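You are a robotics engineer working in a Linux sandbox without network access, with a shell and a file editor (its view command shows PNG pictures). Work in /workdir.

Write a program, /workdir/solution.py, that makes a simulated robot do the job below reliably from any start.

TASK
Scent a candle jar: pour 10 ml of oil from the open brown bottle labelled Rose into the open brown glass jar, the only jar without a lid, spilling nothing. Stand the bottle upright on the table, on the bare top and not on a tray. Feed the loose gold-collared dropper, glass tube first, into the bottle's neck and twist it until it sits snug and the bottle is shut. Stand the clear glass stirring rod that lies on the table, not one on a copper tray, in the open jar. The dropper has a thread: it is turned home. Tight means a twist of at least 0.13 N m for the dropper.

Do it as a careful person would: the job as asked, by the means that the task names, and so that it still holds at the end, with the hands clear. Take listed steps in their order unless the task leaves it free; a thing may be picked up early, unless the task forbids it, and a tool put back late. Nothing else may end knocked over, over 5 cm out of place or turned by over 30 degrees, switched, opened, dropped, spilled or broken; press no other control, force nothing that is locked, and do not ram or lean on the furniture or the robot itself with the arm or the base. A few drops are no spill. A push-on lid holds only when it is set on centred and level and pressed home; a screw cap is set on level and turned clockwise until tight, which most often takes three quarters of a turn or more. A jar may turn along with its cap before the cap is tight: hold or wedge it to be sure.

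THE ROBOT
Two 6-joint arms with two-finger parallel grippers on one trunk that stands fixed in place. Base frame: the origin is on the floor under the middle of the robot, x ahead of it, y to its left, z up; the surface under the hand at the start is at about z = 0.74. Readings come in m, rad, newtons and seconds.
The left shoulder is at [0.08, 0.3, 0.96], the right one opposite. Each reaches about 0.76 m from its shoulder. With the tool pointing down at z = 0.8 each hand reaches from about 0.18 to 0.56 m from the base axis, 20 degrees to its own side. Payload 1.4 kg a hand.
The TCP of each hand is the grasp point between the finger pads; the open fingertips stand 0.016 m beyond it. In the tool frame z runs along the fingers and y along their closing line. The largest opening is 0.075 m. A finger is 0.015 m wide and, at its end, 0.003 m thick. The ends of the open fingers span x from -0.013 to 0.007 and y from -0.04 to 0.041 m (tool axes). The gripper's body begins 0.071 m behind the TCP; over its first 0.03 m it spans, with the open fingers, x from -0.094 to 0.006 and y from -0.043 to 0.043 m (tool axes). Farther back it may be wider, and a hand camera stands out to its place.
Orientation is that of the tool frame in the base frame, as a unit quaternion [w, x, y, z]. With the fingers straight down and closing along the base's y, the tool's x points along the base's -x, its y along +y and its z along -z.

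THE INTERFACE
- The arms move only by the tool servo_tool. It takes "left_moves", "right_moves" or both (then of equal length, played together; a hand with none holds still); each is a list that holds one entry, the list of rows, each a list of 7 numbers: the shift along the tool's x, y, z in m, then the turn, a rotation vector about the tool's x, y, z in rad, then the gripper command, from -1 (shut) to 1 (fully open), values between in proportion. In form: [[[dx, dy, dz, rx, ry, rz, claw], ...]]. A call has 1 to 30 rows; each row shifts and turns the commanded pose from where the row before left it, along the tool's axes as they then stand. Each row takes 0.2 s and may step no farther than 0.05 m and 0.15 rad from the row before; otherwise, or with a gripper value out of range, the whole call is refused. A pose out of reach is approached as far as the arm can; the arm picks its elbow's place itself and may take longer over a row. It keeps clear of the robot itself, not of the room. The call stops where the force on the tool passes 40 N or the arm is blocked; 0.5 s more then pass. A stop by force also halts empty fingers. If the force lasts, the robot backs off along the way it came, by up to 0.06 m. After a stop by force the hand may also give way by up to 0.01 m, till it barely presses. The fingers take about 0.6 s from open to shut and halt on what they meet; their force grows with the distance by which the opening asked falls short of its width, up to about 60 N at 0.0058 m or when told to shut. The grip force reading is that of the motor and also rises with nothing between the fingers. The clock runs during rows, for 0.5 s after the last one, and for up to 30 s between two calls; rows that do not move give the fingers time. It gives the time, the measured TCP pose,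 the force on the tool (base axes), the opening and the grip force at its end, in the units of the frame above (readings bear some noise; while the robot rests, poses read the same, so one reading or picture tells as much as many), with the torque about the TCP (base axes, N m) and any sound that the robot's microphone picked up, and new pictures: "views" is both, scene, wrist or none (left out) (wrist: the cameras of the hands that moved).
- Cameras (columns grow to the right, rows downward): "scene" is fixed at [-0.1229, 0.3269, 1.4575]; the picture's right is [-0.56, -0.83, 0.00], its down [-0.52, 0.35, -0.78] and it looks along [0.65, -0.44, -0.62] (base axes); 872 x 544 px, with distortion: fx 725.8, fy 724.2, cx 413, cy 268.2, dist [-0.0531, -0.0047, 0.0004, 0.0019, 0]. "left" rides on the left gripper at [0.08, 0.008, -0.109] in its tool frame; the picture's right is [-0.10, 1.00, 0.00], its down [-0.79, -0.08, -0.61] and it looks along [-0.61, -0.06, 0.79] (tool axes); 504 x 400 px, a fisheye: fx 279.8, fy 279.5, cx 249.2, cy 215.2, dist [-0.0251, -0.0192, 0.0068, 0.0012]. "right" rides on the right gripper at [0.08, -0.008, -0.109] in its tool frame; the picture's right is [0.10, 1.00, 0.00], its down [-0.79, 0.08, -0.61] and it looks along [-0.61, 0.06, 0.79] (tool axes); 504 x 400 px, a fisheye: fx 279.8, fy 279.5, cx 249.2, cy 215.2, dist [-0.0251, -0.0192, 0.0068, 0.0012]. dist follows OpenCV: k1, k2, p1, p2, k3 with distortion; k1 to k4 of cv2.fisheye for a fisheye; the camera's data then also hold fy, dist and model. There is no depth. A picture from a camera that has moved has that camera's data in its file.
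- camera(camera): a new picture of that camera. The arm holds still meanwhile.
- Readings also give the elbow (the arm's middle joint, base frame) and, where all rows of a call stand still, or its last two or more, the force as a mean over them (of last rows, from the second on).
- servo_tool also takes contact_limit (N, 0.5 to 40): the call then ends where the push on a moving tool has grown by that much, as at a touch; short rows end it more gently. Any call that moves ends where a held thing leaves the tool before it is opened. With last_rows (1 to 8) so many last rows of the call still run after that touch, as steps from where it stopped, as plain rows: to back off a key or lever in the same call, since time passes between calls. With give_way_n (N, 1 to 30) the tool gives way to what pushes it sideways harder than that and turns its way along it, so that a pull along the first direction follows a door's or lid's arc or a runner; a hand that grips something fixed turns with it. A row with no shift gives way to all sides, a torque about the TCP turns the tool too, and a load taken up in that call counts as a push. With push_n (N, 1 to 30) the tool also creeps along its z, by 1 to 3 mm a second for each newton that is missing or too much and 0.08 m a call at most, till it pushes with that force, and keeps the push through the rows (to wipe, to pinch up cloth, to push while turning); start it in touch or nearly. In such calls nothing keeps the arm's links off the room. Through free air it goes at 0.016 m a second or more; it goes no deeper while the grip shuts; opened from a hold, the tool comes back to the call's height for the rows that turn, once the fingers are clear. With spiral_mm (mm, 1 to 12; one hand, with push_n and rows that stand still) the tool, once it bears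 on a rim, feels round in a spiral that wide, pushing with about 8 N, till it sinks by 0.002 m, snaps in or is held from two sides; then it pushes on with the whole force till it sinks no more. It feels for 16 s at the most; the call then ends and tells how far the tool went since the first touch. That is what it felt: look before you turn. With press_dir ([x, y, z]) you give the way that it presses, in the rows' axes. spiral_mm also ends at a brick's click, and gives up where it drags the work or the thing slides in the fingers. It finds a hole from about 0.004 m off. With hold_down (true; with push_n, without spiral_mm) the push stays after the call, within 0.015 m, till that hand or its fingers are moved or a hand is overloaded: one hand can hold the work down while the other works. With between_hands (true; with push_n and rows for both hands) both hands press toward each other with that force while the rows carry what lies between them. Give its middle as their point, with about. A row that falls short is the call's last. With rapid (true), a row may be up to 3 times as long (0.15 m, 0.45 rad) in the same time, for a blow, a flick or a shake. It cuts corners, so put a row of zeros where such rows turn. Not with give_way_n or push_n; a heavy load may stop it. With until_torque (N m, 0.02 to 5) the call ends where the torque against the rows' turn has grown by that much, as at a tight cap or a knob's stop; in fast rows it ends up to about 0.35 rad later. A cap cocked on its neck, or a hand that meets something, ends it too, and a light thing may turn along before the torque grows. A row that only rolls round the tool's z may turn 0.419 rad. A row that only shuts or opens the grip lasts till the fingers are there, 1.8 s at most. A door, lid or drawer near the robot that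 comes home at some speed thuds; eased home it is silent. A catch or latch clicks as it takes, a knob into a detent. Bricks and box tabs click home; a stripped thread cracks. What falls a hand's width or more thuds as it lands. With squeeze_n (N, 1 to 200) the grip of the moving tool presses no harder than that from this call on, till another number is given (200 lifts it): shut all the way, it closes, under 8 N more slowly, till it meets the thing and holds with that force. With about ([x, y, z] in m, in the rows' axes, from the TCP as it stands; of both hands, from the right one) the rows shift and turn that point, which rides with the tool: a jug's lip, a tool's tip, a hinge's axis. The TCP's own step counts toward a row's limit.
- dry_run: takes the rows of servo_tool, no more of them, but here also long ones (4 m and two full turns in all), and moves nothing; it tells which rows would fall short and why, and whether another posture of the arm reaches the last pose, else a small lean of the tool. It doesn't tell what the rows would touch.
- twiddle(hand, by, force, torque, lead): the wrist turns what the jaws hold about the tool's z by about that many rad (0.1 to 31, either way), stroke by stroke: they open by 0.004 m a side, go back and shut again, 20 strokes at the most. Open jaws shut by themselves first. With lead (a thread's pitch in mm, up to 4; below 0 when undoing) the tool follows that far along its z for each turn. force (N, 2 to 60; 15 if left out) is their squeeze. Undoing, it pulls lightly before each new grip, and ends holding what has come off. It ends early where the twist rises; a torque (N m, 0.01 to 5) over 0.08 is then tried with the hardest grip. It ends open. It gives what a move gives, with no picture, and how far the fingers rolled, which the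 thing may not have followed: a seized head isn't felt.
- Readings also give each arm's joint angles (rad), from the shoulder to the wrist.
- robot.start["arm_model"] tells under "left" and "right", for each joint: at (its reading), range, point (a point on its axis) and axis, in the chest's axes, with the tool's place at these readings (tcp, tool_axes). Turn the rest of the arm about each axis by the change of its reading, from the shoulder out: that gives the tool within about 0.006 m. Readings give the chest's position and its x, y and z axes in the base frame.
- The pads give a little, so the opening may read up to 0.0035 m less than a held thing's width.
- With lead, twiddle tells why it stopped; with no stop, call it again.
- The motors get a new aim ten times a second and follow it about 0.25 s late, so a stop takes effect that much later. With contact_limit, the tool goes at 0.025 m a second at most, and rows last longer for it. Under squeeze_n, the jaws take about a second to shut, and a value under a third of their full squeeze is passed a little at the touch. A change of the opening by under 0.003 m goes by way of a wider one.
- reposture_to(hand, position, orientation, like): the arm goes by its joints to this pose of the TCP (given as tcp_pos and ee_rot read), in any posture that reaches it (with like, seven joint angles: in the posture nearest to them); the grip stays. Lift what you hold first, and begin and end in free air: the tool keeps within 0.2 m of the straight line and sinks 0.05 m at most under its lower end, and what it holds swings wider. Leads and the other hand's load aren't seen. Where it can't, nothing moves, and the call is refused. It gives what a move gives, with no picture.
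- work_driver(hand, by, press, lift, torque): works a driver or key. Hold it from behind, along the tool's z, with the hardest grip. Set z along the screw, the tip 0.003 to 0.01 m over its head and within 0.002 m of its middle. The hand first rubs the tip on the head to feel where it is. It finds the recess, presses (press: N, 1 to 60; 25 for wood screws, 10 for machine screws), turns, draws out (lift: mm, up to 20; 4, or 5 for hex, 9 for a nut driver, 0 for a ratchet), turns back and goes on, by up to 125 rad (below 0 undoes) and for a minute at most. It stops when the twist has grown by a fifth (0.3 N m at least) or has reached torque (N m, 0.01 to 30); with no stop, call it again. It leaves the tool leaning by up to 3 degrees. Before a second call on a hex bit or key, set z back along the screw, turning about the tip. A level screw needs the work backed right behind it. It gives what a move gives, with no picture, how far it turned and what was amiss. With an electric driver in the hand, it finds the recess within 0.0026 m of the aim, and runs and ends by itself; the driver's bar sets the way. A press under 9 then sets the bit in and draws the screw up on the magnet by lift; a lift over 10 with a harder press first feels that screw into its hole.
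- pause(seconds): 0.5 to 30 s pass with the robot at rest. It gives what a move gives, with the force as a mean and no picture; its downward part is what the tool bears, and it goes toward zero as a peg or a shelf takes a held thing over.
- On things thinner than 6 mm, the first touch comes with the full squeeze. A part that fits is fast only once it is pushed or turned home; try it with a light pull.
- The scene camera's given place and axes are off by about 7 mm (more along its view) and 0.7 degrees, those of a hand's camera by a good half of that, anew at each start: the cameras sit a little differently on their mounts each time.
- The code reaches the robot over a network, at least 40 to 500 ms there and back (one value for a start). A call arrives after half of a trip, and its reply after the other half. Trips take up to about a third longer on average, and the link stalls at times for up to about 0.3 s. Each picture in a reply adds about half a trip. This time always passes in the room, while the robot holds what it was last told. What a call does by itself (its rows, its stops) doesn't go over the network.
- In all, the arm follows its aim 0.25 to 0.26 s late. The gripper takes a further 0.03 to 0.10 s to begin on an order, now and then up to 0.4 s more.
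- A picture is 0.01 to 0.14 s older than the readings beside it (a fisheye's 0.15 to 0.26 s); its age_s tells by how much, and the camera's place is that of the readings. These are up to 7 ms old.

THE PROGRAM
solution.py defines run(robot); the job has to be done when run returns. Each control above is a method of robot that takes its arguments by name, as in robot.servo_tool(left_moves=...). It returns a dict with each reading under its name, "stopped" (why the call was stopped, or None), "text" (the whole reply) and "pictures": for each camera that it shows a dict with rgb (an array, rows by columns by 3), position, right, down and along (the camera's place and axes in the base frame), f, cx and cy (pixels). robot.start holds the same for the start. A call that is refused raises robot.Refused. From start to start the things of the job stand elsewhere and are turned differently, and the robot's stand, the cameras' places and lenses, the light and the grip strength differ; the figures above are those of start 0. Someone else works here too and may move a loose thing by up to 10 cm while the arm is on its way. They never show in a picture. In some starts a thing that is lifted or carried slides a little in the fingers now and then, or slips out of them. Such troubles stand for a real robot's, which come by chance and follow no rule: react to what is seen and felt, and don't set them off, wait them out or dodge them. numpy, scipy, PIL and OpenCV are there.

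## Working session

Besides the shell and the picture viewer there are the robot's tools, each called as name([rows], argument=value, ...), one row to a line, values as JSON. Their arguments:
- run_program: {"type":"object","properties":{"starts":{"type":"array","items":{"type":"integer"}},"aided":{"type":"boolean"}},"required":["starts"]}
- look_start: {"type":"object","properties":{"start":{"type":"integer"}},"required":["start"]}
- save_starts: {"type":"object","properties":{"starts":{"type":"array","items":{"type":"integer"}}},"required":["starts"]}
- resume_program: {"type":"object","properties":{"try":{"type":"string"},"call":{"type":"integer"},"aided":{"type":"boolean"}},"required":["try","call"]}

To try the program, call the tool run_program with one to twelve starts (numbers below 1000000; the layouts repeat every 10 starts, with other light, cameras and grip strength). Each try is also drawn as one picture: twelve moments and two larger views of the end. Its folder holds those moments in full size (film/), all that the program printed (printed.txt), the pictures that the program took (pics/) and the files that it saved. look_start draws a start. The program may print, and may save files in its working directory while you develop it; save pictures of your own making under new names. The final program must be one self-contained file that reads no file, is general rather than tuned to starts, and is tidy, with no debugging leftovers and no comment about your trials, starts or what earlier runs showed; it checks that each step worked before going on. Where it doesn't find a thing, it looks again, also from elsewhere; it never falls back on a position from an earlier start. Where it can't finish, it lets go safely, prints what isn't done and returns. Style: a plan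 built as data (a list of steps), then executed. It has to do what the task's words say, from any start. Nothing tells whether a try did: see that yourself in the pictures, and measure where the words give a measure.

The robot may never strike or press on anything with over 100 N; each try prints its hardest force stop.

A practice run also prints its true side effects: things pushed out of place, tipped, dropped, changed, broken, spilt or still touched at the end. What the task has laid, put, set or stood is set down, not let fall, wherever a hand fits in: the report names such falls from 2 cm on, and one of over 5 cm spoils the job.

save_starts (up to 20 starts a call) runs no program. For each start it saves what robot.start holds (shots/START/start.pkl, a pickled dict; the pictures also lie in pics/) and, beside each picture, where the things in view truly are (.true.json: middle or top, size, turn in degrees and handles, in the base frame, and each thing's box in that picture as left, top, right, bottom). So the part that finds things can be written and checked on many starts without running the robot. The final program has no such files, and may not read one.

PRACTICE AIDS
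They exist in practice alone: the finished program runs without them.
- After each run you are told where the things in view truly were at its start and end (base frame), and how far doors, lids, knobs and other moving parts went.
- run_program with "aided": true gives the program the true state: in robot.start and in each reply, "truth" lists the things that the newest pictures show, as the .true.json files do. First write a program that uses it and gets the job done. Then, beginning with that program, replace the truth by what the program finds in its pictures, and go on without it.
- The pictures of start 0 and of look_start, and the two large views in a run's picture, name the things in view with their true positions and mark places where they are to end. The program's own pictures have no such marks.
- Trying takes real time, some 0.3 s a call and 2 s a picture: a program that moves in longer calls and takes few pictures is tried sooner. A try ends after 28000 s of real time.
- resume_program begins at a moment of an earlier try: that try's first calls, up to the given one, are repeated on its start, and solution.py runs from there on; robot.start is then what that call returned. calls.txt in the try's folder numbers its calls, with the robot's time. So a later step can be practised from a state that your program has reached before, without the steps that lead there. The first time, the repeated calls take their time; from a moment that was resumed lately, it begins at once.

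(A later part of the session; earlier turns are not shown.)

```bash
cd /workdir/dev; cat job.py
```

```text
from vision import *  # DEV

DOSE = 10.0
TIGHT = 0.22
SEATED = 0.09
FINGERTIPS = np.array([[0.005, -0.0398, 0.016], [0.005, 0.0398, 0.016]])
SURVEY_PLACES = [(0.46, 0.33, 0.92, 0, 80), (0.50, 0.36, 0.92, 45, 75), (0.47, 0.33, 0.91, 5, 50),
                 (0.50, 0.32, 0.92, -45, 80), (0.50, 0.26, 0.93, -95, 80), (0.47, 0.17, 0.93, -70, 52)]
LOOKOUTS = [(0.48, -0.04, 0.92, -40, 56), (0.38, 0.0, 0.91, -10, 66), (0.33, 0.12, 0.89, -20, 85)]
PARK = (0.30, 0.42, 0.93, 25, 80)
PARK_UPRIGHT = (0.42, 0.42, 0.92, 20, 35)
WORK_MIDDLE = np.array([0.42, 0.03, TABLE])
BOTTLE_SPOT = np.array([0.37, 0.12, TABLE])
LAYING_SPOT = np.array([0.35, -0.04, TABLE])


def fingertip(grey, near):
    """The pixel where a dark finger ends."""
    half, zoom = 28, 4
    x, y = np.round(near).astype(int) - half
    patch = cv2.GaussianBlur(grey, (0, 0), 0.6)[y:y + 2 * half, x:x + 2 * half]
    patch = cv2.resize(patch, None, fx=zoom, fy=zoom, interpolation=cv2.INTER_CUBIC)
    dark = (patch < (np.percentile(patch, 3) + np.median(patch)) / 2).astype(np.uint8)
    _, labels, stats, _ = cv2.connectedComponentsWithStats(dark)
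    rows, columns = np.nonzero(labels == 1 + stats[1:, cv2.CC_STAT_AREA].argmax())
    return (np.array([columns[rows < rows.min() + 3 * zoom].mean(), rows.min()]) + 0.5) / zoom - 0.5 + [x, y]


def posture(arm, place):
    """The joint angles for a place (x, y, z, yaw, dip) of the left hand, mirrored for the right."""
    x, y, z, yaw, dip = place
    pose = frame(tool_rot(arm.sign * yaw * DEG, dip * DEG), [x, arm.sign * y, z])
    return arm.chain.solve(pose, arm.chain.rest, arm.chain.reported)


def facing(arm, point):
    return bearing(point - arm.chain.points[0])


def across(foot):
    """The way that the right hand's fingers point when both hands work on the bottle, clear of the trunk."""
    return np.interp(foot[0], [0.3, 0.36], [90, 70]) * DEG


def side_grasp(point, yaw, dip, short=0.0):
    return frame(tool_rot(yaw, dip), point - short * heading(yaw))


def lying_grasp(name, pose, sense, lean):
    """The grasp from above on the dropper's collar or the rod's end, with the fingertips at the table."""
    point = apply(pose, sense * {"dropper": 0.001, "rod": 0.048}[name] * UP)
    rot = tool_rot(bearing(sense * pose[:3, 2]), np.pi / 2 + lean)
    return frame(rot, point - rot[:, 2] * (TABLE + 0.017 - point[2]) / np.cos(lean))


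def steadying_grasp(foot):
    """A low grasp on the bottle with the camera uppermost, which leaves its neck free for the other hand."""
    return frame(tool_rot(across(foot), 132 * DEG), foot + 0.046 * UP)


def twisting_grasps(foot, height=0.085):
    """Grasps on the collar along one clockwise stroke."""
    return [side_grasp(foot + (height + 0.002) * UP, across(foot) + off * DEG, 20 * DEG, 0.006) for off in np.linspace(35, -37, 16)]


def upright(hold, point, yaw):
    """The tool's pose that has the held thing upright at the point while the fingers point along `yaw`."""
    return frame(turn((yaw - bearing(inverse(hold)[:3, 2])) * UP), point) @ inverse(hold)


def tilt_that_keeps(ml):
    """The tilt at which the bottle stops running with this much left; the oil clings 0.004 m deep over its lip."""
    cells = (np.indices((28, 28, 88)).reshape(3, -1).T + [-13.5, -13.5, 2]) / 1000
    cells = cells[np.hypot(cells[:, 0], cells[:, 1]) < np.interp(cells[:, 2], *BOTTLE.profile.T) - BOTTLE.radius + BORE]
    tilts = np.arange(40, 120, 0.5) * DEG
    kept = [np.sum((cells - [0.002, 0, BOTTLE.height]) @ [-np.sin(tilt), 0, np.cos(tilt)] < 0) / 1000 for tilt in tilts]
    return float(np.interp(-ml, -np.array(kept), tilts))


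def choose(options, merit, what):
    """The first option that is good enough, or else the best one."""
    best, chosen = 0.0, None
    for option in options:
        value = merit(option)
        if value > best + 0.02:
            best, chosen = value, option
        if best > 0.7:
            break
    log("choose", what, best, chosen)  # LOG
    if chosen is None:
        raise Trouble(f"there is no way to {what}")
    return chosen


class Worker:
    """Finds things on the table, picks them up and puts them down."""

    def __init__(self, robot):
        self.rig = Rig(robot)
        self.left, self.right = self.arms = list(self.rig.arms.values())
        self.poses, self.views, self.bare = self.rig.poses, {}, None

    def see(self, arm):
        view = develop(self.rig.look(arm.side), arm.width)
        keep(self, view)  # LOG
        return view

    def survey(self):
        """Calibrates arms and cameras, and notes what lies where."""
        rig, survey = self.rig, self.rig.survey
        survey.add(*map(rig.look, ("scene", *SIDES)))
        for place in SURVEY_PLACES:
            rig.play({arm: [posture(arm, place)] for arm in self.arms})
            survey.add(*map(rig.look, SIDES))
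        for side in SIDES:
            views = [view for view in survey.views if view.side == side]
            grey = np.percentile([view.rgb.mean(-1) for view in views], 70, axis=0).astype(np.float32)
            tips = [fingertip(grey, near) for near in views[0].project(FINGERTIPS, survey.mount(side))]
            survey.tips[side] = views[0], FINGERTIPS, np.array(tips)
        for arm in (self.right, self.left):
            self.park(rig.other(arm))
            for place in LOOKOUTS:
                rig.travel(arm, posture(arm, place))
                survey.add(rig.look(arm.side))
        if min(map(survey.tied, SIDES)) < 5:
            raise Trouble("the cameras' pictures do not fit together")
        views = [develop(view, WIDE) for view in survey.views if view.side]
        self.bare = bare_room(views, Plan.GRID[::2, ::2])
        for name, side in (("jar", "left"), ("bottle", "left"), ("dropper", "right"), ("rod", "right")):
            self.locate(name, [view for view in views if view.side == side][-5:], WORK_MIDDLE, 0.3)

    def holder(self, name):
        return next((arm for arm in self.arms if arm.holds == name), None)

    def note(self, name, pose):
        """Records where a thing rests, as an obstacle too."""
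        solid, self.poses[name] = KINDS[name].solid, pose
        if KINDS[name].search is find_standing:
            self.rig.posts[name] = [(*pose[:2, 3], solid.radius, pose[2, 3] + solid.height)]
        else:
            self.rig.posts[name] = [(x, y, radius + 0.002, z + radius) for x, y, z, radius in solid.balls(pose)]

    def room_at(self, point, but=()):
        """How far a point of the table is from everything on it."""
        cell = np.round((point[:2] - Plan.CORNER) / (2 * Plan.PITCH)).astype(int)
        posts = [post for name, posts in self.rig.posts.items() if name not in but for post in posts]
        return min([self.bare[tuple(cell)]] + [np.hypot(point[0] - x, point[1] - y) - radius for x, y, radius, _ in posts])

    def locate(self, name, views, middle, reach):
        """Searches the views for a thing and notes it; tells whether they show it."""
        kind, best, agreed = KINDS[name], None, 0.4
        taken = [(KINDS[other].solid, self.poses[other]) for other in self.rig.posts if other != name]
        for guess, score in kind.search(kind.solid, views, np.r_[middle[:2], kind.rest], reach, taken) if views else ():
            log("  guess", name, guess[:3, 3], score)  # LOG
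            if score < kind.least or agreed > 0.6:
                break
            best, agreed = max((best, agreed), fit(kind.parts, views, guess, kind.spread), key=lambda found: found[1])
        log("locate", name, best, agreed)  # LOG
        if best is not None:
            self.note(name, best)
            self.views[name] = views
        return best is not None

    def visit(self, arm, poses):
        """Goes to the first of the poses that the arm can get to; tells whether there was one."""
        for joints in map(arm.reach, poses):
            path = joints is not None and self.rig.clearance(arm, joints) > 0.015 and self.rig.route(arm, joints)
            if path:
                self.rig.play({arm: path})
                return True
        return False

    def peer(self, arm, point, swerve, distance=0.25):
        """Looks down at a point from one side; gives no view where the arm cannot get there."""
        rot = tool_rot(facing(arm, point) + arm.sign * swerve * DEG, 68 * DEG)
        sights = [[0.08, 0, -0.109] + (distance + more) * unit([-0.25, 0, 1]) for more in (0, 0.04, 0.08)]
        return [self.see(arm)] if self.visit(arm, [frame(rot, point - rot @ sight) for sight in sights]) else []

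    def watch(self, arm, point):
        """Brings the other hand's camera to see this hand's work from the side."""
        yaws = bearing(arm.pose()[:3, 2]) + arm.sign * np.array([105, 90, 120, 75, 135, 60]) * DEG
        if not self.visit(self.rig.other(arm), [side_grasp(point, yaw, dip * DEG, 0.115) for yaw in yaws for dip in (45, 55)]):
            raise Trouble("there is no place to watch from")

    def find(self, name, arm):
        """Looks for a thing afresh: near its last place, and failing that all over the table, with either hand."""
        free = [arm for arm in (arm, self.rig.other(arm)) if not arm.holds]
        for which, *swerves in ((0, -25, 20), (0, 45, -5), (-1, -25, 20), (-1, -50, 5), (0, 30, -40)):
            arm = free[which]
            self.park(self.rig.other(arm))
            arm.opening = WIDE
            if name in self.poses:
                point = np.r_[self.poses[name][:2, 3], TABLE + 0.025]
                views = [view for swerve in swerves for view in self.peer(arm, point, swerve)]
                if name == "bottle":
                    self.locate("jar", views, point, 0.2)
                if self.locate(name, views, point, 0.19 if name == "rod" else 0.13):
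                    if np.linalg.norm(self.poses[name][:2, 3] - point[:2]) < 0.04:
                        return self.poses[name]
                    continue
            spots = [WORK_MIDDLE + [x, y, 0] for x, y in ((-0.08, 0.2), (0.1, 0.14), (0.04, -0.1), (-0.1, -0.16), (-0.1, 0.02))]
            self.locate(name, [view for spot in spots for view in self.peer(arm, spot, swerves[1] / 2, 0.29)], WORK_MIDDLE, 0.36)
        raise Trouble(f"the {name} cannot be found")

    def confirm(self, name, *views):
        """Checks in the views that the thing has not been moved, and refines its pose."""
        kind = KINDS[name]
        pose, agreed = fit(kind.parts, views, self.poses[name], np.minimum(kind.spread, [1, 1, 1, 0.002, 0.002, 0.0005]))
        log("confirm", name, 1000 * (pose - self.poses[name])[:3, 3], agreed)  # LOG
        if agreed < kind.sure or apart(pose, self.poses[name])[0] > 0.008:
            raise Trouble(f"the {name} is not where it was")
        self.note(name, pose)
        return pose

    def regard(self, arm, *views):
        """Finds how the held thing sits in the fingers now; gives its pose."""
        kind, views, pose, agreed = KINDS[arm.holds], views or [self.see(arm)], None, 0.35
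        for swing, slide in product((0, 0.12, -0.12, 0.24, -0.24), (0, -0.006, 0.006, -0.012)):
            guess = arm.pose() @ frame(turn([0, swing, 0])) @ arm.hold @ frame(None, slide * UP)
            pose, agreed = max((pose, agreed), fit(kind.parts, views, guess, HELD), key=lambda found: found[1])
            if agreed > 0.7:
                break
        log("regard", arm.holds, agreed, *([] if pose is None else [1000 * (inverse(arm.pose()) @ pose - arm.hold)[:3, 3], (inverse(arm.pose()) @ pose - arm.hold)[:3, 2] / DEG]))  # LOG
        if pose is None:
            raise Trouble(f"the {arm.holds} cannot be made out in the hand")
        self.carry(arm, arm.holds, inverse(arm.pose()) @ pose)
        return pose

    def sight(self, arm, name):
        """Measures the held thing against the standing one, with both hands' cameras from two sides."""
        views = [self.see(arm), self.see(self.rig.other(arm))]
        pose = self.confirm(name, *views)
        for view in views:
            off = (pose - fit(KINDS[name].parts, [view], pose, [0, 0, 0, 0.002, 0.002, 0.001], (3, 3))[0])[:3, 3]
            ray = unit(apply(pose, 0.05 * UP) - view.pose[:3, 3])
            view.pose = shifted(view.pose, off - ray * (ray @ off))
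        mark("sight", vp=[view.pose for view in views])  # LOG
        return self.regard(arm, *views)

    def ease(self, arm, poses, opening=None, ignore=()):
        """How well the arm keeps off its joints' ends and off other things along the poses; below 0 it cannot go."""
        first = arm.reach(poses[0])
        path = None if first is None else arm.follow(poses, first)
        if path is None:
            return -1.0
        free = min(self.rig.clearance(arm, joints, opening, False, [*SIDES, *ignore], TABLE - 0.03) for joints in path)
        return min(min(map(arm.chain.margin, path)) / 0.3 - 0.15, (free - 0.004) / 0.016, 1.0)

    def ease_down(self, arm, grasp, name):
        return self.ease(arm, [shifted(grasp, 0.05 * UP), grasp], KINDS[name].width + 0.026, [name])

    def park(self, arm):
        joints = posture(arm, PARK_UPRIGHT if arm.holds == "bottle" else PARK)
        if np.max(abs(arm.aim - joints)) > 0.05:
            self.rig.travel(arm, joints)
        if not arm.holds:
            arm.opening = WIDE

    def rise(self, arm):
        """Lifts the hand straight up, till what it holds is above all that stands on the table."""
        pose = arm.aimed_pose()
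        lowest = min([pose[2, 3], *apply(pose, arm.burden[:, :3])[:, 2]])
        for lift in (TABLE + 0.125 - lowest) * np.array([1, 0.7, 0.4]):
            if lift > 0 and arm.follow(line(pose, shifted(pose, lift * UP))):
                self.rig.glide(arm, shifted(pose, lift * UP), step=0.012)
                return

    def withdraw(self, arm):
        """Opens the fingers and draws them back from what is between them."""
        if arm.opening == 0:
            self.let_go(arm)
        pose = arm.aimed_pose()
        for back in (0.05, 0.03):
            if arm.follow(line(pose, pose @ frame(None, -back * UP))):
                self.rig.glide(arm, pose @ frame(None, -back * UP), step=0.008)
                return

    def clasp(self, arm, name, squeeze=200):
        """Shuts the fingers on the thing, which centres it between them."""
        arm.hold = inverse(arm.pose()) @ self.poses[name]
        arm.hold[1, 3] = -arm.hold[1, 2] * inverse(arm.hold)[2, 3]
        if abs(self.rig.grip(arm, 0.0, squeeze_n=squeeze) - KINDS[name].width) > 0.0035:
            raise Trouble(f"the fingers have missed the {name}")

    def carry(self, arm, name, hold):
        arm.holds, arm.hold, arm.burden = name, hold, KINDS[name].solid.balls(hold)
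        self.rig.posts.pop(name, None)

    def let_go(self, arm, by=0.026):
        if arm.holds:
            name = self.rig.unload(arm)
            self.note(name, self.poses[name])
        width = arm.width
        self.rig.grip(arm, width + 0.007)
        self.rig.grip(arm, min(width + by, WIDE))

    def pick(self, arm, name, grasp_on, back):
< truncated lines 298-391 >
..., self.regard(self.left, view), 0.007, self.levels[-1] + 0.002 if self.levels else 0.06)
        mark("level", b=self.left.pose() @ self.left.hold)  # LOG
        if level is None:
            raise Trouble("the oil's level cannot be made out")
        self.levels.append(level)
        self.confirm("jar", view)
        return np.pi * BORE ** 2 * (np.array([self.levels[0], level]) - 0.0015) * 1e6

    def tip(self, way, tilt):
        """Tips the bottle till it has run out to this tilt and rights it again; gives the tilt that it reached."""
        rig, arm, dry = self.rig, self.left, tilt - 12 * DEG

        def swing(start, end, count):
            rig.glide(arm, *[self.tipped(*way, angle) for angle in np.linspace(start, end, count)], step=0.02, swing=0.12)

        def tilt_now():
            return np.arccos((arm.pose() @ arm.hold)[2, 2])

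        try:
            swing(0, dry, 16)
            self.regard(arm)
            swing(dry, tilt - 0.5 * DEG, 14)
            rig.settle(arm, self.tipped(*way, tilt), 0.0005, 3)
            rig.call("pause", seconds=8)
            log("tilt", tilt / DEG, tilt_now() / DEG)  # LOG
            return tilt_now()
        finally:
            if arm.holds:
                swing(tilt_now(), 0, 20)

    def pour(self):
        """Pours in parts, and measures after each what the bottle has lost."""
        arm, tilt = self.left, None
        if "jar" not in self.poses:
            self.find("jar", self.right)
        best = facing(arm, self.poses["jar"][:3, 3])
        ways = [(best + off * DEG, swerve * DEG) for off, swerve in product((-30, -40, -20, -50, -60, 0), (-50, -40, -60, -30, -75))]
        way = choose(ways, lambda way: self.ease(arm, [self.tipped(*way, tilt * DEG) for tilt in range(0, 106, 15)], ignore=["jar"]),
                     "tip the bottle over the jar")
        self.rise(arm)
        self.rig.travel(arm, self.tipped(*way, 0))
        for _ in range(7):
            self.rig.settle(arm, self.tipped(*way, 0), 0.002)
            full, left = self.gauge()
            missing = DOSE - (full - left)
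            log("poured", full - left, "of", full)  # LOG
            if missing < 0.45:
                return
            bias = 0.0 if tilt is None else np.clip(tilt - tilt_that_keeps(left), -1.5 * DEG, 8 * DEG)
            tilt = self.tip(way, tilt_that_keeps(left - missing * (0.7 if tilt is None else 0.9)) + bias)
        raise Trouble("the oil does not run")

    def workable(self, spot):
        """How well both hands can get at a bottle that stands on the spot."""
        ignore = ["bottle", "dropper"][:1 + self.fed]
        return min(self.ease(self.left, [steadying_grasp(spot)], 0.057, ignore), self.ease(self.right, twisting_grasps(spot)[::5], 0.035, ignore))

    def stand_bottle(self):
        """Stands the bottle on a bare spot of the table where both hands can work on it, unless it is on one."""
        arm, foot = self.left, self.poses["bottle"][:3, 3]
        if not arm.holds and self.room_at(foot, ["bottle", "dropper"]) > 0.02 and self.workable(foot) > 0.1:
            return
        self.take_bottle()

        def cost(spot):
            gaps = [min(np.hypot(spot[0] - x, spot[1] - y) for x, y, _, _ in posts) for posts in self.rig.posts.values()]
            return np.linalg.norm((spot - BOTTLE_SPOT) * [1, 0.5, 0]) + 3 * np.maximum(0.115 - np.array(gaps), 0).sum()

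        def merit(place):
            tool = upright(arm.hold, *place)
            return min(self.ease(arm, [shifted(tool, 0.11 * UP), tool, tool @ frame(None, -0.05 * UP)], 0.057), self.workable(place[0]))

        spots = sorted((spot for spot in grid(BOTTLE_SPOT, (0.08, 0.2), 0.02) if self.room_at(spot) > 0.045), key=cost)
        spot, yaw = choose([(spot, facing(arm, spot) - off * DEG) for spot in spots for off in (15, 50)], merit, "stand the bottle on bare table")
        self.rise(arm)
        self.rig.travel(arm, upright(arm.hold, spot + 0.11 * UP, yaw))
        self.rig.glide(arm, upright(arm.hold, spot + 0.03 * UP, yaw))
        self.regard(arm)
        self.lower(arm, upright(arm.hold, spot, yaw), 0.025 * UP - 0.045 * heading(yaw))
        self.confirm("bottle", self.see(arm))

    def over_neck(self, height):
        """The right tool's pose that has the dropper on the bottle's axis, with its collar at this height."""
        foot = self.poses["bottle"][:3, 3]
        return upright(self.right.hold, foot + height * UP, across(foot))

    def feed(self):
        rig, arm = self.rig, self.right
        if self.fed:
            return
        if self.holder("dropper") and not (arm.holds and arm.hold[0, 2] < 0 and arm.hold[2, 2] < -0.15):
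            self.lay_down(self.holder("dropper"))
        if not arm.holds:
            self.take_lying("dropper", [(arm, 1, 20 * DEG)])
        self.park(self.left)
        self.rise(arm)
        rig.travel(arm, self.over_neck(0.195))
        self.watch(arm, self.poses["bottle"][:3, 3] + 0.125 * UP)
        for _ in range(7):
            off = apply(self.sight(arm, "bottle"), TUBE.profile[0, 0] * UP) - self.poses["bottle"][:3, 3]
            log("tip", 1000 * off, *true_gap(self))  # LOG
            if np.hypot(*off[:2]) < 0.0017 and off[2] < BOTTLE.height + 0.009:
                break
            rig.creep(arm, self.over_neck(0.176 if np.hypot(*off[:2]) > 0.005 else 0.169))
            rig.creep(arm, self.over_neck(0.169))
        else:
            raise Trouble("the tube does not come over the bottle's neck")
        for height in (0.164, 0.155, 0.136, 0.118, 0.104):
            rig.creep(arm, self.over_neck(height), 0.0013)
            if apart(arm.pose(), self.over_neck(height))[0] > 0.005:
                raise Trouble("the tube does not go into the bottle")
        self.fed = True

    def steady_bottle(self):
        rig, arm = self.rig, self.left
        if arm.opening > 0:
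            grasp, arm.opening = steadying_grasp(self.poses["bottle"][:3, 3]), 0.057
            rig.travel(arm, shifted(grasp, 0.03 * UP - 0.06 * heading(bearing(grasp[:3, 2]))))
            rig.glide(arm, grasp, step=0.008)
            rig.settle(arm, grasp)
            self.clasp(arm, "bottle")

    def collar_on_bottle(self, *views):
        """How high on the bottle the views show the collar; None where they show none."""
        heights = []
        for view in views:
            bottle = fit(KINDS["bottle"].parts, [view], self.poses["bottle"], [0, 0, 0, 0.002, 0.002, 0.002])[0]
            heights.append(collar_height(view, bottle))
            log("collar", heights[-1], 1000 * (bottle - self.poses["bottle"])[:3, 3], *true_gap(self)); mark("collar", b=bottle)  # LOG
        return None if None in heights else float(np.mean(heights))

    def grasp_collar(self, height, stage, squeeze=200):
        """Brings the right hand's fingers round the collar, at this stage of a stroke, and shuts them."""
        rig, arm = self.rig, self.right
        self.note("bottle", frame(None, np.r_[apply(self.left.pose() @ self.left.hold, height * UP)[:2], self.poses["bottle"][2, 3]]))
        self.note("dropper", shifted(self.poses["bottle"], height * UP))
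        stroke, arm.opening = twisting_grasps(self.poses["bottle"][:3, 3], height), 0.035
        if apart(arm.pose(), stroke[0])[0] > 0.03:
            rig.travel(arm, stroke[7] @ frame(None, -0.05 * UP))
        nearest = np.argmin([apart(arm.pose(), grasp)[1] for grasp in stroke])
        rig.glide(arm, *stroke[nearest:stage:-1], stroke[stage], step=0.008, swing=0.12)
        rig.settle(arm, stroke[stage], 0.0015)
        self.clasp(arm, "dropper", squeeze)
        return stroke

    def seat(self):
        """Feels the collar down over the neck."""
        rig, arm = self.rig, self.right
        if not arm.holds:
            rig.travel(arm, twisting_grasps(self.poses["bottle"][:3, 3])[7] @ frame(None, -0.05 * UP))
        for spiral in (3, 4, 5, None):
            height = self.collar_on_bottle(self.see(arm))
            if height is not None and height < SEATED:
                if arm.holds:
                    self.let_go(arm, 0.015)
                return
            if height is None or spiral is None:
                raise Trouble("the collar does not go over the bottle's neck")
            if not arm.holds:
                self.grasp_collar(height, 7)
                self.carry(arm, "dropper", arm.hold)
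            if height < 0.101:
                rig.creep(arm, self.over_neck(0.104))
            rig.creep(arm, self.over_neck(0.1))
            rig.play({arm: [arm.aim]}, push_n=5, spiral_mm=spiral, press_dir=(-arm.aimed_pose()[2, :3]).tolist())

    def twist(self):
        """Turns the collar, stroke by stroke, till both wrists feel that it is tight."""
        rig, arm, twists = self.rig, self.right, []
        for _ in range(10):
            stroke = self.grasp_collar(0.085, 0, 40)
            for k in range(1, len(stroke), 3):
                rig.glide(arm, *[shifted(grasp, -0.001 * UP) for grasp in stroke[k:k + 3]])
                self.wound += apart(stroke[0], stroke[3])[1]
                twists.append((arm.torque[2] - self.left.torque[2]) / 2)
                if np.mean(twists[-2:]) > TIGHT + np.clip(np.median(twists[:8]), 0, 0.1):
                    log("twists", np.array(twists), self.wound / DEG)  # LOG
                    return
            rig.grip(arm, 0.035)
        log("twists", np.array(twists))  # LOG
        raise Trouble("the dropper does not get tight")

    def leave_bottle(self):
        self.withdraw(self.right)
        self.withdraw(self.left)
        view = self.see(self.right)
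        self.confirm("bottle", view)
        height = self.collar_on_bottle(view)
        if height is None or height > SEATED:
            raise Trouble("the dropper does not sit on the bottle")

    def rod_path(self, hold, yaw, swerve):
        """The tool's poses that bring the rod down into the jar and lean it on the rim."""
        floor = self.poses["jar"][:3, 3] + JAR_FLOOR * UP
        poses = [upright(hold, floor + (ROD.height + lift) * UP, yaw) for lift in (0.105, 0.05, 0.008, 0)]
        return poses[:-1] + [turned(poses[-1], floor, cross(UP, heading(yaw + swerve)) * 17 * DEG)]

    def rod_way(self, arm, hold):
        best = facing(arm, self.poses["jar"][:3, 3])
        ways = [(best + off * DEG, swerve * DEG) for off, swerve in product((0, 20, -20), (0, 50, -50, 90, -90))]
        return choose(ways, lambda way: self.ease(arm, self.rod_path(hold, *way), 0.033, ["jar"]) - 0.15, "reach the jar with the rod")

    def take_rod(self):
        if self.holder("rod"):
            return
        lying, lean, arms = along(KINDS["rod"].rest * UP, [1, 0, 0]), 12 * DEG, []
        for arm in (self.right, self.left):
            with suppress(Trouble):
                self.rod_way(arm, inverse(lying_grasp("rod", lying, 1, lean)) @ lying)
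                arms.append(arm)
        if not arms:
            raise Trouble("neither hand reaches the jar")
        self.take_lying("rod", list(product(arms, (1, -1), [lean])))

    def rod_stands(self):
        self.find("jar", self.left)
        log("rod_in_jar", rod_in_jar(self.views["jar"], self.poses["jar"]), self.rig.robot.truth.get("glass stirring rod")); mark("injar")  # LOG
        return rod_in_jar(self.views["jar"], self.poses["jar"]) > 0.012

    def stand_rod(self):
        rig, jar = self.rig, self.poses["jar"][:3, 3]
        if not self.holder("rod") and "rod" in self.poses and np.linalg.norm((self.poses["rod"][:3, 3] - jar)[:2]) < 0.06 and self.rod_stands():
            return
        self.take_rod()
        arm = self.holder("rod")
        if arm.hold[0, 2] > 0:
            self.carry(arm, "rod", arm.hold @ frame(turn([np.pi, 0, 0])))
        way = self.rod_way(arm, arm.hold)
        self.park(rig.other(arm))
        self.rise(arm)
        rig.travel(arm, self.rod_path(arm.hold, *way)[0])
        self.watch(arm, self.poses["jar"][:3, 3] + 0.16 * UP)
        self.sight(arm, "jar")
        for pose in self.rod_path(arm.hold, *way):
            rig.creep(arm, pose, 0.002)
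            log("rod", 1000 * (arm.pose() - pose)[:3, 3])  # LOG
        self.withdraw(arm)
        if not self.rod_stands():
            raise Trouble("the rod does not stand in the jar")

    def clear_hands(self):
        for arm in self.arms:
            self.park(arm)

    def back_off(self):
        """Takes both hands out of whatever they were at, keeping only what they carry."""
        with suppress(Trouble):
            self.rig.call("pause", seconds=1)
        for arm in (self.right, self.left):
            if (not arm.holds or self.fed and arm.holds == "dropper") and arm.pose()[2, 3] < TABLE + 0.14:
                self.withdraw(arm)
        for arm in sorted(self.arms, key=lambda arm: bool(arm.holds)):
            if arm.holds:
                self.rise(arm)
            self.park(arm)

    def look_again(self, names):
        for name in names:
            if not self.holder(name):
                self.find(name, self.left)
                if name == "bottle":
                    self.fed = not self.holder("dropper") and self.collar_on_bottle(*self.views[name]) is not None
        self.clear_hands()

    def give_up(self):
        with suppress(Trouble):
            self.back_off()
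        for arm in self.arms:
            with suppress(Trouble):
                if arm.holds == "bottle":
                    self.stand_bottle()
                elif arm.holds:
                    self.lay_down(arm)
                self.park(arm)


Step = namedtuple("Step", "goal actions look_again_for")
PLAN = [
    Step("survey the table", [Job.survey], []),
    Step("pour 10 ml of oil into the jar", [Job.take_bottle, Job.pour], ["jar"]),
    Step("stand the bottle on the bare table", [Job.stand_bottle], ["bottle"]),
    Step("feed the dropper into the bottle and twist it tight",
         [Job.stand_bottle, Job.feed, Job.steady_bottle, Job.seat, Job.twist, Job.leave_bottle], ["bottle"]),
    Step("stand the rod in the jar", [Job.stand_rod], ["jar"]),
    Step("clear the hands", [Job.clear_hands], []),
]
ATTEMPTS = 6


def carry_out(job, step):
    """Does a step, and begins it anew with a fresh look where it fails; tells whether it got done."""
    for attempt in range(ATTEMPTS):
        try:
            if attempt:
                job.back_off()
                job.look_again(step.look_again_for)
            for action in step.actions:
                action(job)
                checkpoint(job.rig, job, action.__name__)  # LOG
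            return True
        except Trouble as trouble:
            print(f"While trying to {step.goal}: {trouble}.")
            log("TROUBLE", trouble)  # LOG
    return False


def run(robot):
    job = Job(robot)
    for number, step in enumerate(PLAN):
        if not carry_out(job, step):
            job.give_up()
            print("Not done: " + "; ".join(step.goal for step in PLAN[number:]) + ".")
            return
    print("The job is done.")
```

```bash
cd /workdir/dev; sed -n 295,395p job.py
```

```text
        self.rig.grip(arm, min(width + by, WIDE))

    def pick(self, arm, name, grasp_on, back):
        """Takes the thing up by the grasp that `grasp_on` gives for its pose, coming in from `back`."""
        rig = self.rig
        self.park(rig.other(arm))
        arm.opening = KINDS[name].width + 0.026
        rig.travel(arm, shifted(grasp_on(self.poses[name]), back))
        grasp = grasp_on(self.confirm(name, self.see(arm)))
        rig.glide(arm, shifted(grasp, 0.6 * back), grasp, step=0.008)
        rig.settle(arm, grasp)
        self.confirm(name, self.see(arm))
        self.clasp(arm, name)
        log("picked", name, arm.width, 1000 * arm.hold[:3, 3], 1000 * (arm.pose() - grasp)[:3, 3])  # LOG
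        self.carry(arm, name, arm.hold)
        rig.glide(arm, shifted(grasp, 0.03 * UP), step=0.005)

    def lower(self, arm, goal, back):
        """Sets the held thing down with the tool at the goal, lets go and draws back."""
        self.rig.glide(arm, shifted(goal, 0.008 * UP), step=0.008)
        self.rig.settle(arm, shifted(goal, 0.004 * UP))
        self.rig.settle(arm, shifted(goal, -0.0005 * UP), tries=3)
        self.let_go(arm)
        self.rig.glide(arm, shifted(arm.aimed_pose(), back), step=0.008)

    def lay_down(self, arm, merit=lambda place: 1.0):
        """Lays the held dropper or rod on free table, where `merit` of its pose is good."""
        name, held, places = arm.holds, arm.pose() @ arm.hold, []
        level = tool_rot(0, np.pi / 2 + np.arctan(arm.hold[2, 2] / arm.hold[0, 2])) @ arm.hold[:3, :3]
        for spot, off in product(grid(np.r_[LAYING_SPOT[:2], KINDS[name].rest], (0.07, 0.25), 0.02), (40, 70, 0, -40, -90)):
            yaw = facing(self.right, spot) + off * DEG
            place = frame(turn((yaw - bearing(level[:, 2])) * UP) @ level, spot)
            if all(self.room_at(ball) > 0.03 for ball in KINDS[name].solid.balls(place)[::3]):
                places.append(place)
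        places.sort(key=lambda place: np.dot(apart(place, held), [1, 0.03]))
        place = choose(places, lambda place: min(self.ease_down(arm, place @ inverse(arm.hold), name), merit(place)), f"lay the {name} down")
        self.rig.travel(arm, shifted(place @ inverse(arm.hold), 0.04 * UP))
        self.lower(arm, place @ inverse(arm.hold), 0.05 * UP)

    def take_lying(self, name, holds):
        """Picks the thing up by one of the holds (hand, sense, lean); where none is in reach, first lays it elsewhere."""
        def merit(hold, pose=None):
            return self.ease_down(hold[0], lying_grasp(name, self.poses[name] if pose is None else pose, *hold[1:]), name)

        def take(holds):
            arm, *how = choose(holds, merit, f"grasp the {name}")
            self.pick(arm, name, lambda pose: lying_grasp(name, pose, *how), 0.05 * UP)
            return arm

        self.find(name, holds[0][0])
        if not any(merit(hold) > 0.3 for hold in holds):
            arm = take(product((self.right, self.left), (-1, 1), np.array([0, -15, 15, -30]) * DEG))
            self.lay_down(arm, lambda place: max(merit(hold, place) for hold in holds))
            self.find(name, holds[0][0])
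        take(holds)


class Job(Worker):
    """The steps of scenting the candle jar. Each can be begun again after it has failed."""

    def __init__(self, robot):
        super().__init__(robot)
        self.levels, self.fed, self.wound = [], False, 0.0

    def take_bottle(self):
        arm = self.left
        if arm.holds:
            return
        bottle = self.find("bottle", arm)
        label, best = label_bearing(self.views["bottle"], bottle), facing(arm, bottle[:3, 3]) - 35 * DEG

        def grasp(yaw, pose=bottle):
            return side_grasp(pose[:3, 3] + 0.044 * UP, yaw, 35 * DEG)

        def back(yaw):
            return 0.025 * UP - 0.05 * heading(yaw)

        yaws = sorted(np.arange(-130, 70, 10) * DEG, key=lambda yaw: abs(yaw - best) + 5 * max(0, -np.cos(yaw - label) - 0.4))
        yaw = choose(yaws, lambda yaw: self.ease(arm, [shifted(grasp(yaw), back(yaw)), grasp(yaw)], 0.057, ["bottle", "dropper"][:1 + self.fed]), "grasp the bottle")
        self.pick(arm, "bottle", lambda pose: grasp(yaw, pose), back(yaw))
        self.regard(arm)

    def tipped(self, yaw, swerve, tilt):
        """The left tool's pose that tips the bottle with its lip over the jar, as low as is safe."""
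        hold, way, raised = self.left.hold, heading(yaw + swerve), max(np.cos(tilt), 0)
        lip = self.poses["jar"][:3, 3] + (JAR.height + 0.018) * UP - 0.004 * way
        pose = turned(upright(hold, lip - BOTTLE.height * UP - 0.007 * way, yaw), lip, cross(UP, way) * tilt)
        pose = shifted(pose, 0.085 * raised ** 1.5 * UP)
        balls = np.vstack([hand_balls(2 * BOTTLE.radius), BOTTLE.balls(hold)])
        while room(np.c_[apply(pose, balls[:, :3]), balls[:, 3]], self.rig.posts["jar"]) < 0.013 + 0.02 * raised:
            pose = shifted(pose, 0.001 * UP)
        return pose

    def gauge(self):
        """How many ml the upright bottle in the hand holds."""
        view = self.see(self.left)
        level = oil_level(view, self.regard(self.left, view), 0.007, self.levels[-1] + 0.002 if self.levels else 0.06)
        mark("level", b=self.left.pose() @ self.left.hold)  # LOG
        if level is None:
            raise Trouble("the oil's level cannot be made out")
        self.levels.append(level)
```

```bash
cd /workdir/dev; cat motion.py devtools.py x.py e7.py
```

```text
from survey import *  # DEV

WIDE = 0.075
TRUNK = (-9.83, 0.0, 10.0, 0.865)


class Trouble(Exception):
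    """A step has not worked."""


def blend(start, end, share):
    rot = start[:3, :3] @ turn(share * turn_vec(start[:3, :3].T @ end[:3, :3]))
    return frame(rot, start[:3, 3] + share * (end[:3, 3] - start[:3, 3]))


def apart(first, second):
    """Distance and angle between two poses."""
    return np.linalg.norm(first[:3, 3] - second[:3, 3]), np.linalg.norm(turn_vec(first[:3, :3].T @ second[:3, :3]))


def line(start, end, step=0.015, swing=0.08):
    distance, angle = apart(start, end)
    count = max(1, int(np.ceil(max(distance / step, angle / swing))))
    return [blend(start, end, (i + 1) / count) for i in range(count)]


def turned(pose, point, vec):
    rot = turn(vec)
    return frame(rot, point - rot @ point) @ pose


def eased(path):
    """The postures after the path's first, spaced so that it begins and ends gently."""
    count = len(path) - 1
    speeds = np.minimum(np.minimum(np.arange(1, count + 3), np.arange(count + 2, 0, -1)), 3)
    marks = np.cumsum(speeds) / speeds.sum() * count
    return np.transpose([np.interp(marks, np.arange(count + 1), joint) for joint in np.transpose(path)])


def hand_balls(opening):
    """Balls (x, y, z, radius) in the tool frame that cover the gripper and its camera."""
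    finger = np.array([[1, 2, 11.5, 5], [0, 4, 2, 6.5], [-9, 3, 1, 6], [-2, 6, -12, 9], [-18, 5, -12, 8], [-4, 10, -30, 12],
                       [-30, 9, -32, 12], [-7, 14, -55, 17], [-35, 14, -54, 17], [-61, 14, -58, 16], [-87, 5, -63, 13],
                       [-87, 21, -63, 13]]) + [0, 500 * opening, 0, 0]
    body = [[x, y, -79, 16] for x in (-8, -44, -81) for y in (-30, 0, 30)]
    rest = [[-44, 0, -108, 33], [-44, 0, -140, 33], [-44, 0, -175, 36], [5, 0, -117, 12], [30, 0, -117, 12],
            [55, 0, -117, 12], [85, 0, -117, 19]]
    return np.vstack([finger, finger * [1, -1, 1, 1], body, rest]) / 1000


class Arm:
    def __init__(self, side, start):
        self.side, self.sign = side, 1 if side == "left" else -1
        self.chain = Chain(start["arm_model"][side], frame(np.array(start["chest axes"]).T, start["chest position"]))
        self.joints, self.play = self.chain.rest, np.zeros(6)
        self.opening, self.holds, self.hold, self.burden = WIDE, None, None, np.zeros((0, 4))
        self.read(start)
        self.aim = self.joints

    def read(self, reply):
        def get(name):
            return np.array(reply[f"{self.side}_{name}"])

        self.reading = frame(Rotation.from_quat(np.roll(get("ee_rot"), -1)).as_matrix(), get("tcp_pos"))
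        self.width, self.force, self.torque = float(get("grip_width")), get("contact_force"), get("wrist_torque")
        coarse = get("joint angles")[self.chain.live]
        joints = self.chain.solve(self.reading, coarse, self.chain.reported)
        joints = coarse if joints is None else joints
        self.play = np.clip(self.play - (joints - self.joints), -Chain.BACKLASH, Chain.BACKLASH)
        self.joints = joints

    def pose(self):
        return self.chain.actual(self.joints, self.play)[0]

    def aimed_pose(self):
        return self.chain.actual(self.aim)[0]

    def reach(self, pose):
        """The posture for a pose that is farthest from the joints' ends, or None."""
        found = [self.chain.solve(pose, self.chain.rest)]
        if self.chain.margin(found[0]) < 0:
            found.append(self.chain.solve(pose, self.joints))
        best = max(found, key=self.chain.margin)
        return best if self.chain.margin(best) > 0.01 else None

    def follow(self, poses, joints=None):
        """Postures along a row of poses, or None."""
        path = [self.aim if joints is None else joints]
        for pose in poses:
            path.append(self.chain.solve(pose, path[-1]))
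            if self.chain.margin(path[-1]) < 0:
                return None
        return path[1:]

    def balls(self, joints, opening=None, laden=True):
        tool, points, _ = self.chain.actual(joints)
        hand = hand_balls(max(self.opening, self.width) if opening is None else opening)
        hand = np.vstack([hand, self.burden]) if laden else hand
        links = np.vstack([np.linspace(points[1], points[2], 4), np.linspace(points[2], points[3], 5)[1:], points[4]])
        return np.vstack([np.c_[apply(tool, hand[:, :3]), hand[:, 3]], np.c_[links, np.full(len(links), 0.04)]])

    def row(self, joints):
        step = inverse(self.chain.reported(self.aim)[0]) @ self.chain.reported(joints)[0]
        self.aim = joints
        return [float(v) for v in (*step[:3, 3], *turn_vec(step[:3, :3]), np.clip(2 * self.opening / WIDE - 1, -1, 1))]


def gap(first, second):
    """The least room between two sets of balls."""
    return float((np.linalg.norm(first[:, None, :3] - second[:, :3], axis=-1) - first[:, 3:] - second[:, 3]).min())


def room(balls, posts, floor=TABLE):
    """The least room between balls and the table or upright cylinders (x, y, radius, top) on it."""
    least = (balls[:, 2] - balls[:, 3]).min() - floor
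    for x, y, radius, top in posts:
        beside, above = np.hypot(balls[:, 0] - x, balls[:, 1] - y) - radius, balls[:, 2] - top
        least = min(least, (np.hypot(np.maximum(beside, 0), np.maximum(above, 0)) - balls[:, 3]).min())
    return float(least)


class Rig:
    """The robot, moved in true coordinates."""

    def __init__(self, robot):
        self.robot, self.poses, self.posts, self.resting = robot, {}, {}, True
        self.arms = {side: Arm(side, robot.start) for side in SIDES}
        mounts = {side: inverse(arm.reading) @ View(robot.start["pictures"][side]).pose for side, arm in self.arms.items()}
        self.survey = Survey({side: arm.chain for side, arm in self.arms.items()}, mounts)

    def other(self, arm):
        return self.arms["right" if arm.side == "left" else "left"]

    def call(self, control, **arguments):
        reply = getattr(self.robot, control)(**arguments)
        stopped = reply["stopped"] or ("it fell short" if "out of reach" in reply["text"] else None)
        self.resting = control == "pause"
        for arm in self.arms.values():
            arm.read(reply)
            if stopped and f"{arm.side}_moves" in arguments:
                arm.aim = arm.joints
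        trace(self, reply)  # LOG
        for arm in self.arms.values():
            if arm.holds and arm.width < 0.003:
                raise Trouble(f"the {self.unload(arm)} has slipped out of the fingers")
        if stopped and "spiral_mm" not in arguments:
            raise Trouble(f"a move was stopped: {stopped}")

    def unload(self, arm):
        name, self.poses[arm.holds] = arm.holds, arm.pose() @ arm.hold
        arm.holds, arm.burden = None, np.zeros((0, 4))
        return name

    def view(self, picture, camera):
        arm = self.arms.get(camera)
        return self.survey.view(picture, camera, arm.joints, arm.play) if arm else self.survey.view(picture)

    def look(self, camera):
        """A picture taken once the arms have stopped swinging."""
        if not self.resting:
            self.call("pause", seconds=0.6)
        return self.view(self.robot.camera(camera=camera)["pictures"][camera], camera)

    def play(self, paths, **options):
        """Runs the arms together through their rows of postures, which are of one length."""
        fine = {arm: [arm.aim] for arm in paths}
        for postures in zip(*paths.values()):
            spans = [apart(arm.chain.reported(fine[arm][-1])[0], arm.chain.reported(end)[0]) for arm, end in zip(paths, postures)]
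            parts = max(1, int(np.ceil(np.max(np.array(spans) / [0.04, 0.13]))))
            for arm, end in zip(paths, postures):
                fine[arm] += list(np.linspace(fine[arm][-1], end, parts + 1)[1:])
        fine = {arm: eased(path) for arm, path in fine.items()}
        for i in range(0, max(map(len, fine.values())), 30):
            rows = {f"{arm.side}_moves": [[arm.row(joints) for joints in path[i:i + 30]]] for arm, path in fine.items()}
            self.call("servo_tool", **rows, **options)

    def glide(self, arm, *goals, step=0.015, swing=0.08):
        """Moves the tool along straight lines through the goals."""
        starts = [arm.aimed_pose(), *goals]
        path = arm.follow([pose for start, end in zip(starts, goals) for pose in line(start, end, step, swing)])
        if path is None:
            raise Trouble(f"the {arm.side} hand cannot reach along its way")
        self.play({arm: path})

    def settle(self, arm, goal, within=0.001, tries=4):
        """Takes out what the soft joints have left of the way to the goal."""
        for _ in range(tries):
            points = np.vstack([np.zeros(3), arm.burden[:, :3]])
            wanted = arm.chain.solve(goal, arm.joints)
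            if wanted is None or np.linalg.norm(apply(goal, points) - apply(arm.pose(), points), axis=1).max() < within:
                break
            aim = arm.aim + 0.8 * (wanted - arm.joints - arm.play)
            self.play({arm: [np.clip(np.clip(aim, wanted - 0.04, wanted + 0.04), arm.chain.low, arm.chain.high)]})

    def creep(self, arm, goal, within=0.001):
        """Goes slowly to a near goal, keeping the lead that the aim has over the tool."""
        self.glide(arm, goal @ inverse(arm.pose()) @ arm.aimed_pose(), step=0.004, swing=0.04)
        self.settle(arm, goal, within)

    def grip(self, arm, opening, **options):
        arm.opening = opening
        self.play({arm: [arm.aim]}, **options)
        return arm.width

    def clearance(self, arm, joints, opening=None, laden=True, ignore=(), floor=TABLE):
        balls, other = arm.balls(joints, opening, laden), self.other(arm)
        posts = [post for name, posts in self.posts.items() if name not in ignore for post in posts]
        least = room(balls, [TRUNK, *posts], floor)
        return least if other.side in ignore else min(least, gap(balls, other.balls(other.joints)) - 0.01)

    def route(self, arm, goal):
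        """Postures that lead clear of everything to the goal posture, or None."""
        def raised(joints, height):
            pose = arm.chain.actual(joints)[0]
            for lift in (height, height / 2):
                found = arm.chain.solve(shifted(pose, lift * UP), joints)
                if found is not None:
                    return np.clip(found, arm.chain.low + 0.02, arm.chain.high - 0.02)
            return joints

        need = min(0.025, self.clearance(arm, arm.aim) - 0.002, self.clearance(arm, goal) - 0.002)
        detours = [[], [raised((arm.aim + goal) / 2, 0.06)]] + [[raised(arm.aim, h), raised(goal, h)] for h in (0.06, 0.12, 0.2)]
        detours += [[raised(arm.aim, h), raised(arm.chain.rest, 0.1), raised(goal, h)] for h in (0.0, 0.1)]
        for detour in detours:
            stops, path = [arm.aim, *detour, goal], []
            for start, end in zip(stops, stops[1:]):
                path += list(np.linspace(start, end, 2 + int(np.max(abs(end - start) / [0.06, 0.08, 0.1, 0.1, 0.1, 0.11])))[1:])
            if all(self.clearance(arm, joints) > need for joints in path):
                return path
        return None

    def travel(self, arm, goal):
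        """Goes to a pose or a posture by any clear way."""
        joints = arm.reach(goal) if np.ndim(goal) == 2 else goal
        path = None if joints is None else self.route(arm, joints)
        if path is None:
            raise Trouble(f"the {arm.side} hand finds no clear way")
        self.play({arm: path})
from job import *  # DEV
import pickle
np.set_printoptions(precision=4, suppress=True, linewidth=200)
class Proxy:
    def __init__(self, robot, n=0):
        self._r, self.n, self.start, self.Refused = robot, n, robot.start, robot.Refused
        self.truth = {}; self._t(robot.start)
    def _t(self, r):
        for t in r.get("truth") or []: self.truth[t["name"]] = t
    def __getattr__(self, name):
        def f(**kw):
            self.n += 1
            r = getattr(self._r, name)(**kw); self._t(r)
            if r.get("stopped"): log("   stopped", r["stopped"][:150])
            x = [l for l in r["text"].split("\n") if not l.startswith(("left_", "right_", "chest", "time_s", "taken", "left joints", "right joints"))]
            if [l for l in x if not l.startswith("stopped")] and name != "dry_run": log("   note", str(x)[:260])
            return r
        return f
class _P(pickle.Pickler):
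    def persistent_id(self, o):
        if isinstance(o, Proxy): return "robot"
        if isinstance(o, type) and globals().get(o.__name__) is o and o is not Rotation: return o.__name__
def dump(o, name):
    with open(name, "wb") as f: _P(f).dump(o)
def load(name, robot=None, space=None):
    class U(pickle.Unpickler):
        def persistent_load(self, k): return robot if k == "robot" else (space or globals())[k]
    return U(open(name, "rb")).load()
def checkpoint(rig, o, name):
    S = rig.survey; keep = S.plans, S.views, S.pairs
    if name != "survey": S.views, S.pairs = [], []
    S.plans = []; log("CHECKPOINT", name); dump((rig.robot.n, o), name + ".ck"); S.plans, S.views, S.pairs = keep
def resume(robot, name):
    p = Proxy(robot); p.n, o = load(name, p); return o
SHOTS = []
def shot(rig, cam, tag, tie=False):
    v = rig.look(cam, tie); SHOTS.append((tag, v, dict(rig.robot.truth), {s: a.pose() for s, a in rig.arms.items()})); return v
ROBOT = []
MOVES = []
def fmt(a):
    if isinstance(a, Arm): return a.side
    if isinstance(a, np.ndarray): return np.array2string(a[:3, 2:].T if a.shape == (4, 4) else a, precision=1 if np.max(abs(a)) > 1.5 else 3).replace("\n", "")
    if isinstance(a, (tuple, list)): return "(" + " ".join(map(fmt, a)) + ")"
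    return "%.4g" % a if isinstance(a, (float, np.floating)) else str(a)
def log(*a):
    print(f"[{ROBOT[-1].n if ROBOT else 0}/{len(SHOTS) - 1}]", *map(fmt, a), file=LOG, flush=True)
def keep(J, v):
    import copy
    v = copy.copy(v); v.colour = v.free = None
    SHOTS.append(["", v, dict(J.rig.robot.truth), {"width": J.rig.arms[v.side].width, "poses": dict(J.poses), "hold": {s: (a.holds, a.hold, a.pose()) for s, a in J.rig.arms.items()}}])
def true_gap(J):
    t = J.rig.robot.truth
    if "dropper" not in t: return []
    d, b = t["dropper"], t["dropper bottle"]
    return "TRUE", 1000 * (np.array(d["centre"]) - b["centre"]) + [0, 0, 66], d.get("tilt"), d.get("yaw"), "B", b.get("tilt"), b.get("yaw")
def mark(tag, **extra):
    SHOTS[-1][0] = tag; SHOTS[-1][3].update(extra)
_pinit = Proxy.__init__
def _pinit2(self, *a): _pinit(self, *a); ROBOT.append(self)
Proxy.__init__ = _pinit2
def trace(self, r):
    MOVES.append({s: (a.aim, a.joints, a.force, a.torque, a.width, a.opening, r[s + "_gripper_force"], r["time_s"], ROBOT[-1].n, a.pose()) for s, a in self.arms.items()})
_run = run
def run(robot):
  global LOG
  LOG = open("log.txt", "w")
  try: main(robot)
  except Exception as e:
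    import traceback; traceback.print_exc(file=LOG); print('EXC', repr(e))
  finally:
    dump(SHOTS, "shots.pkl"); dump(MOVES, "moves.pkl"); LOG.close()
def main(robot):
    _run(Proxy(robot))
```

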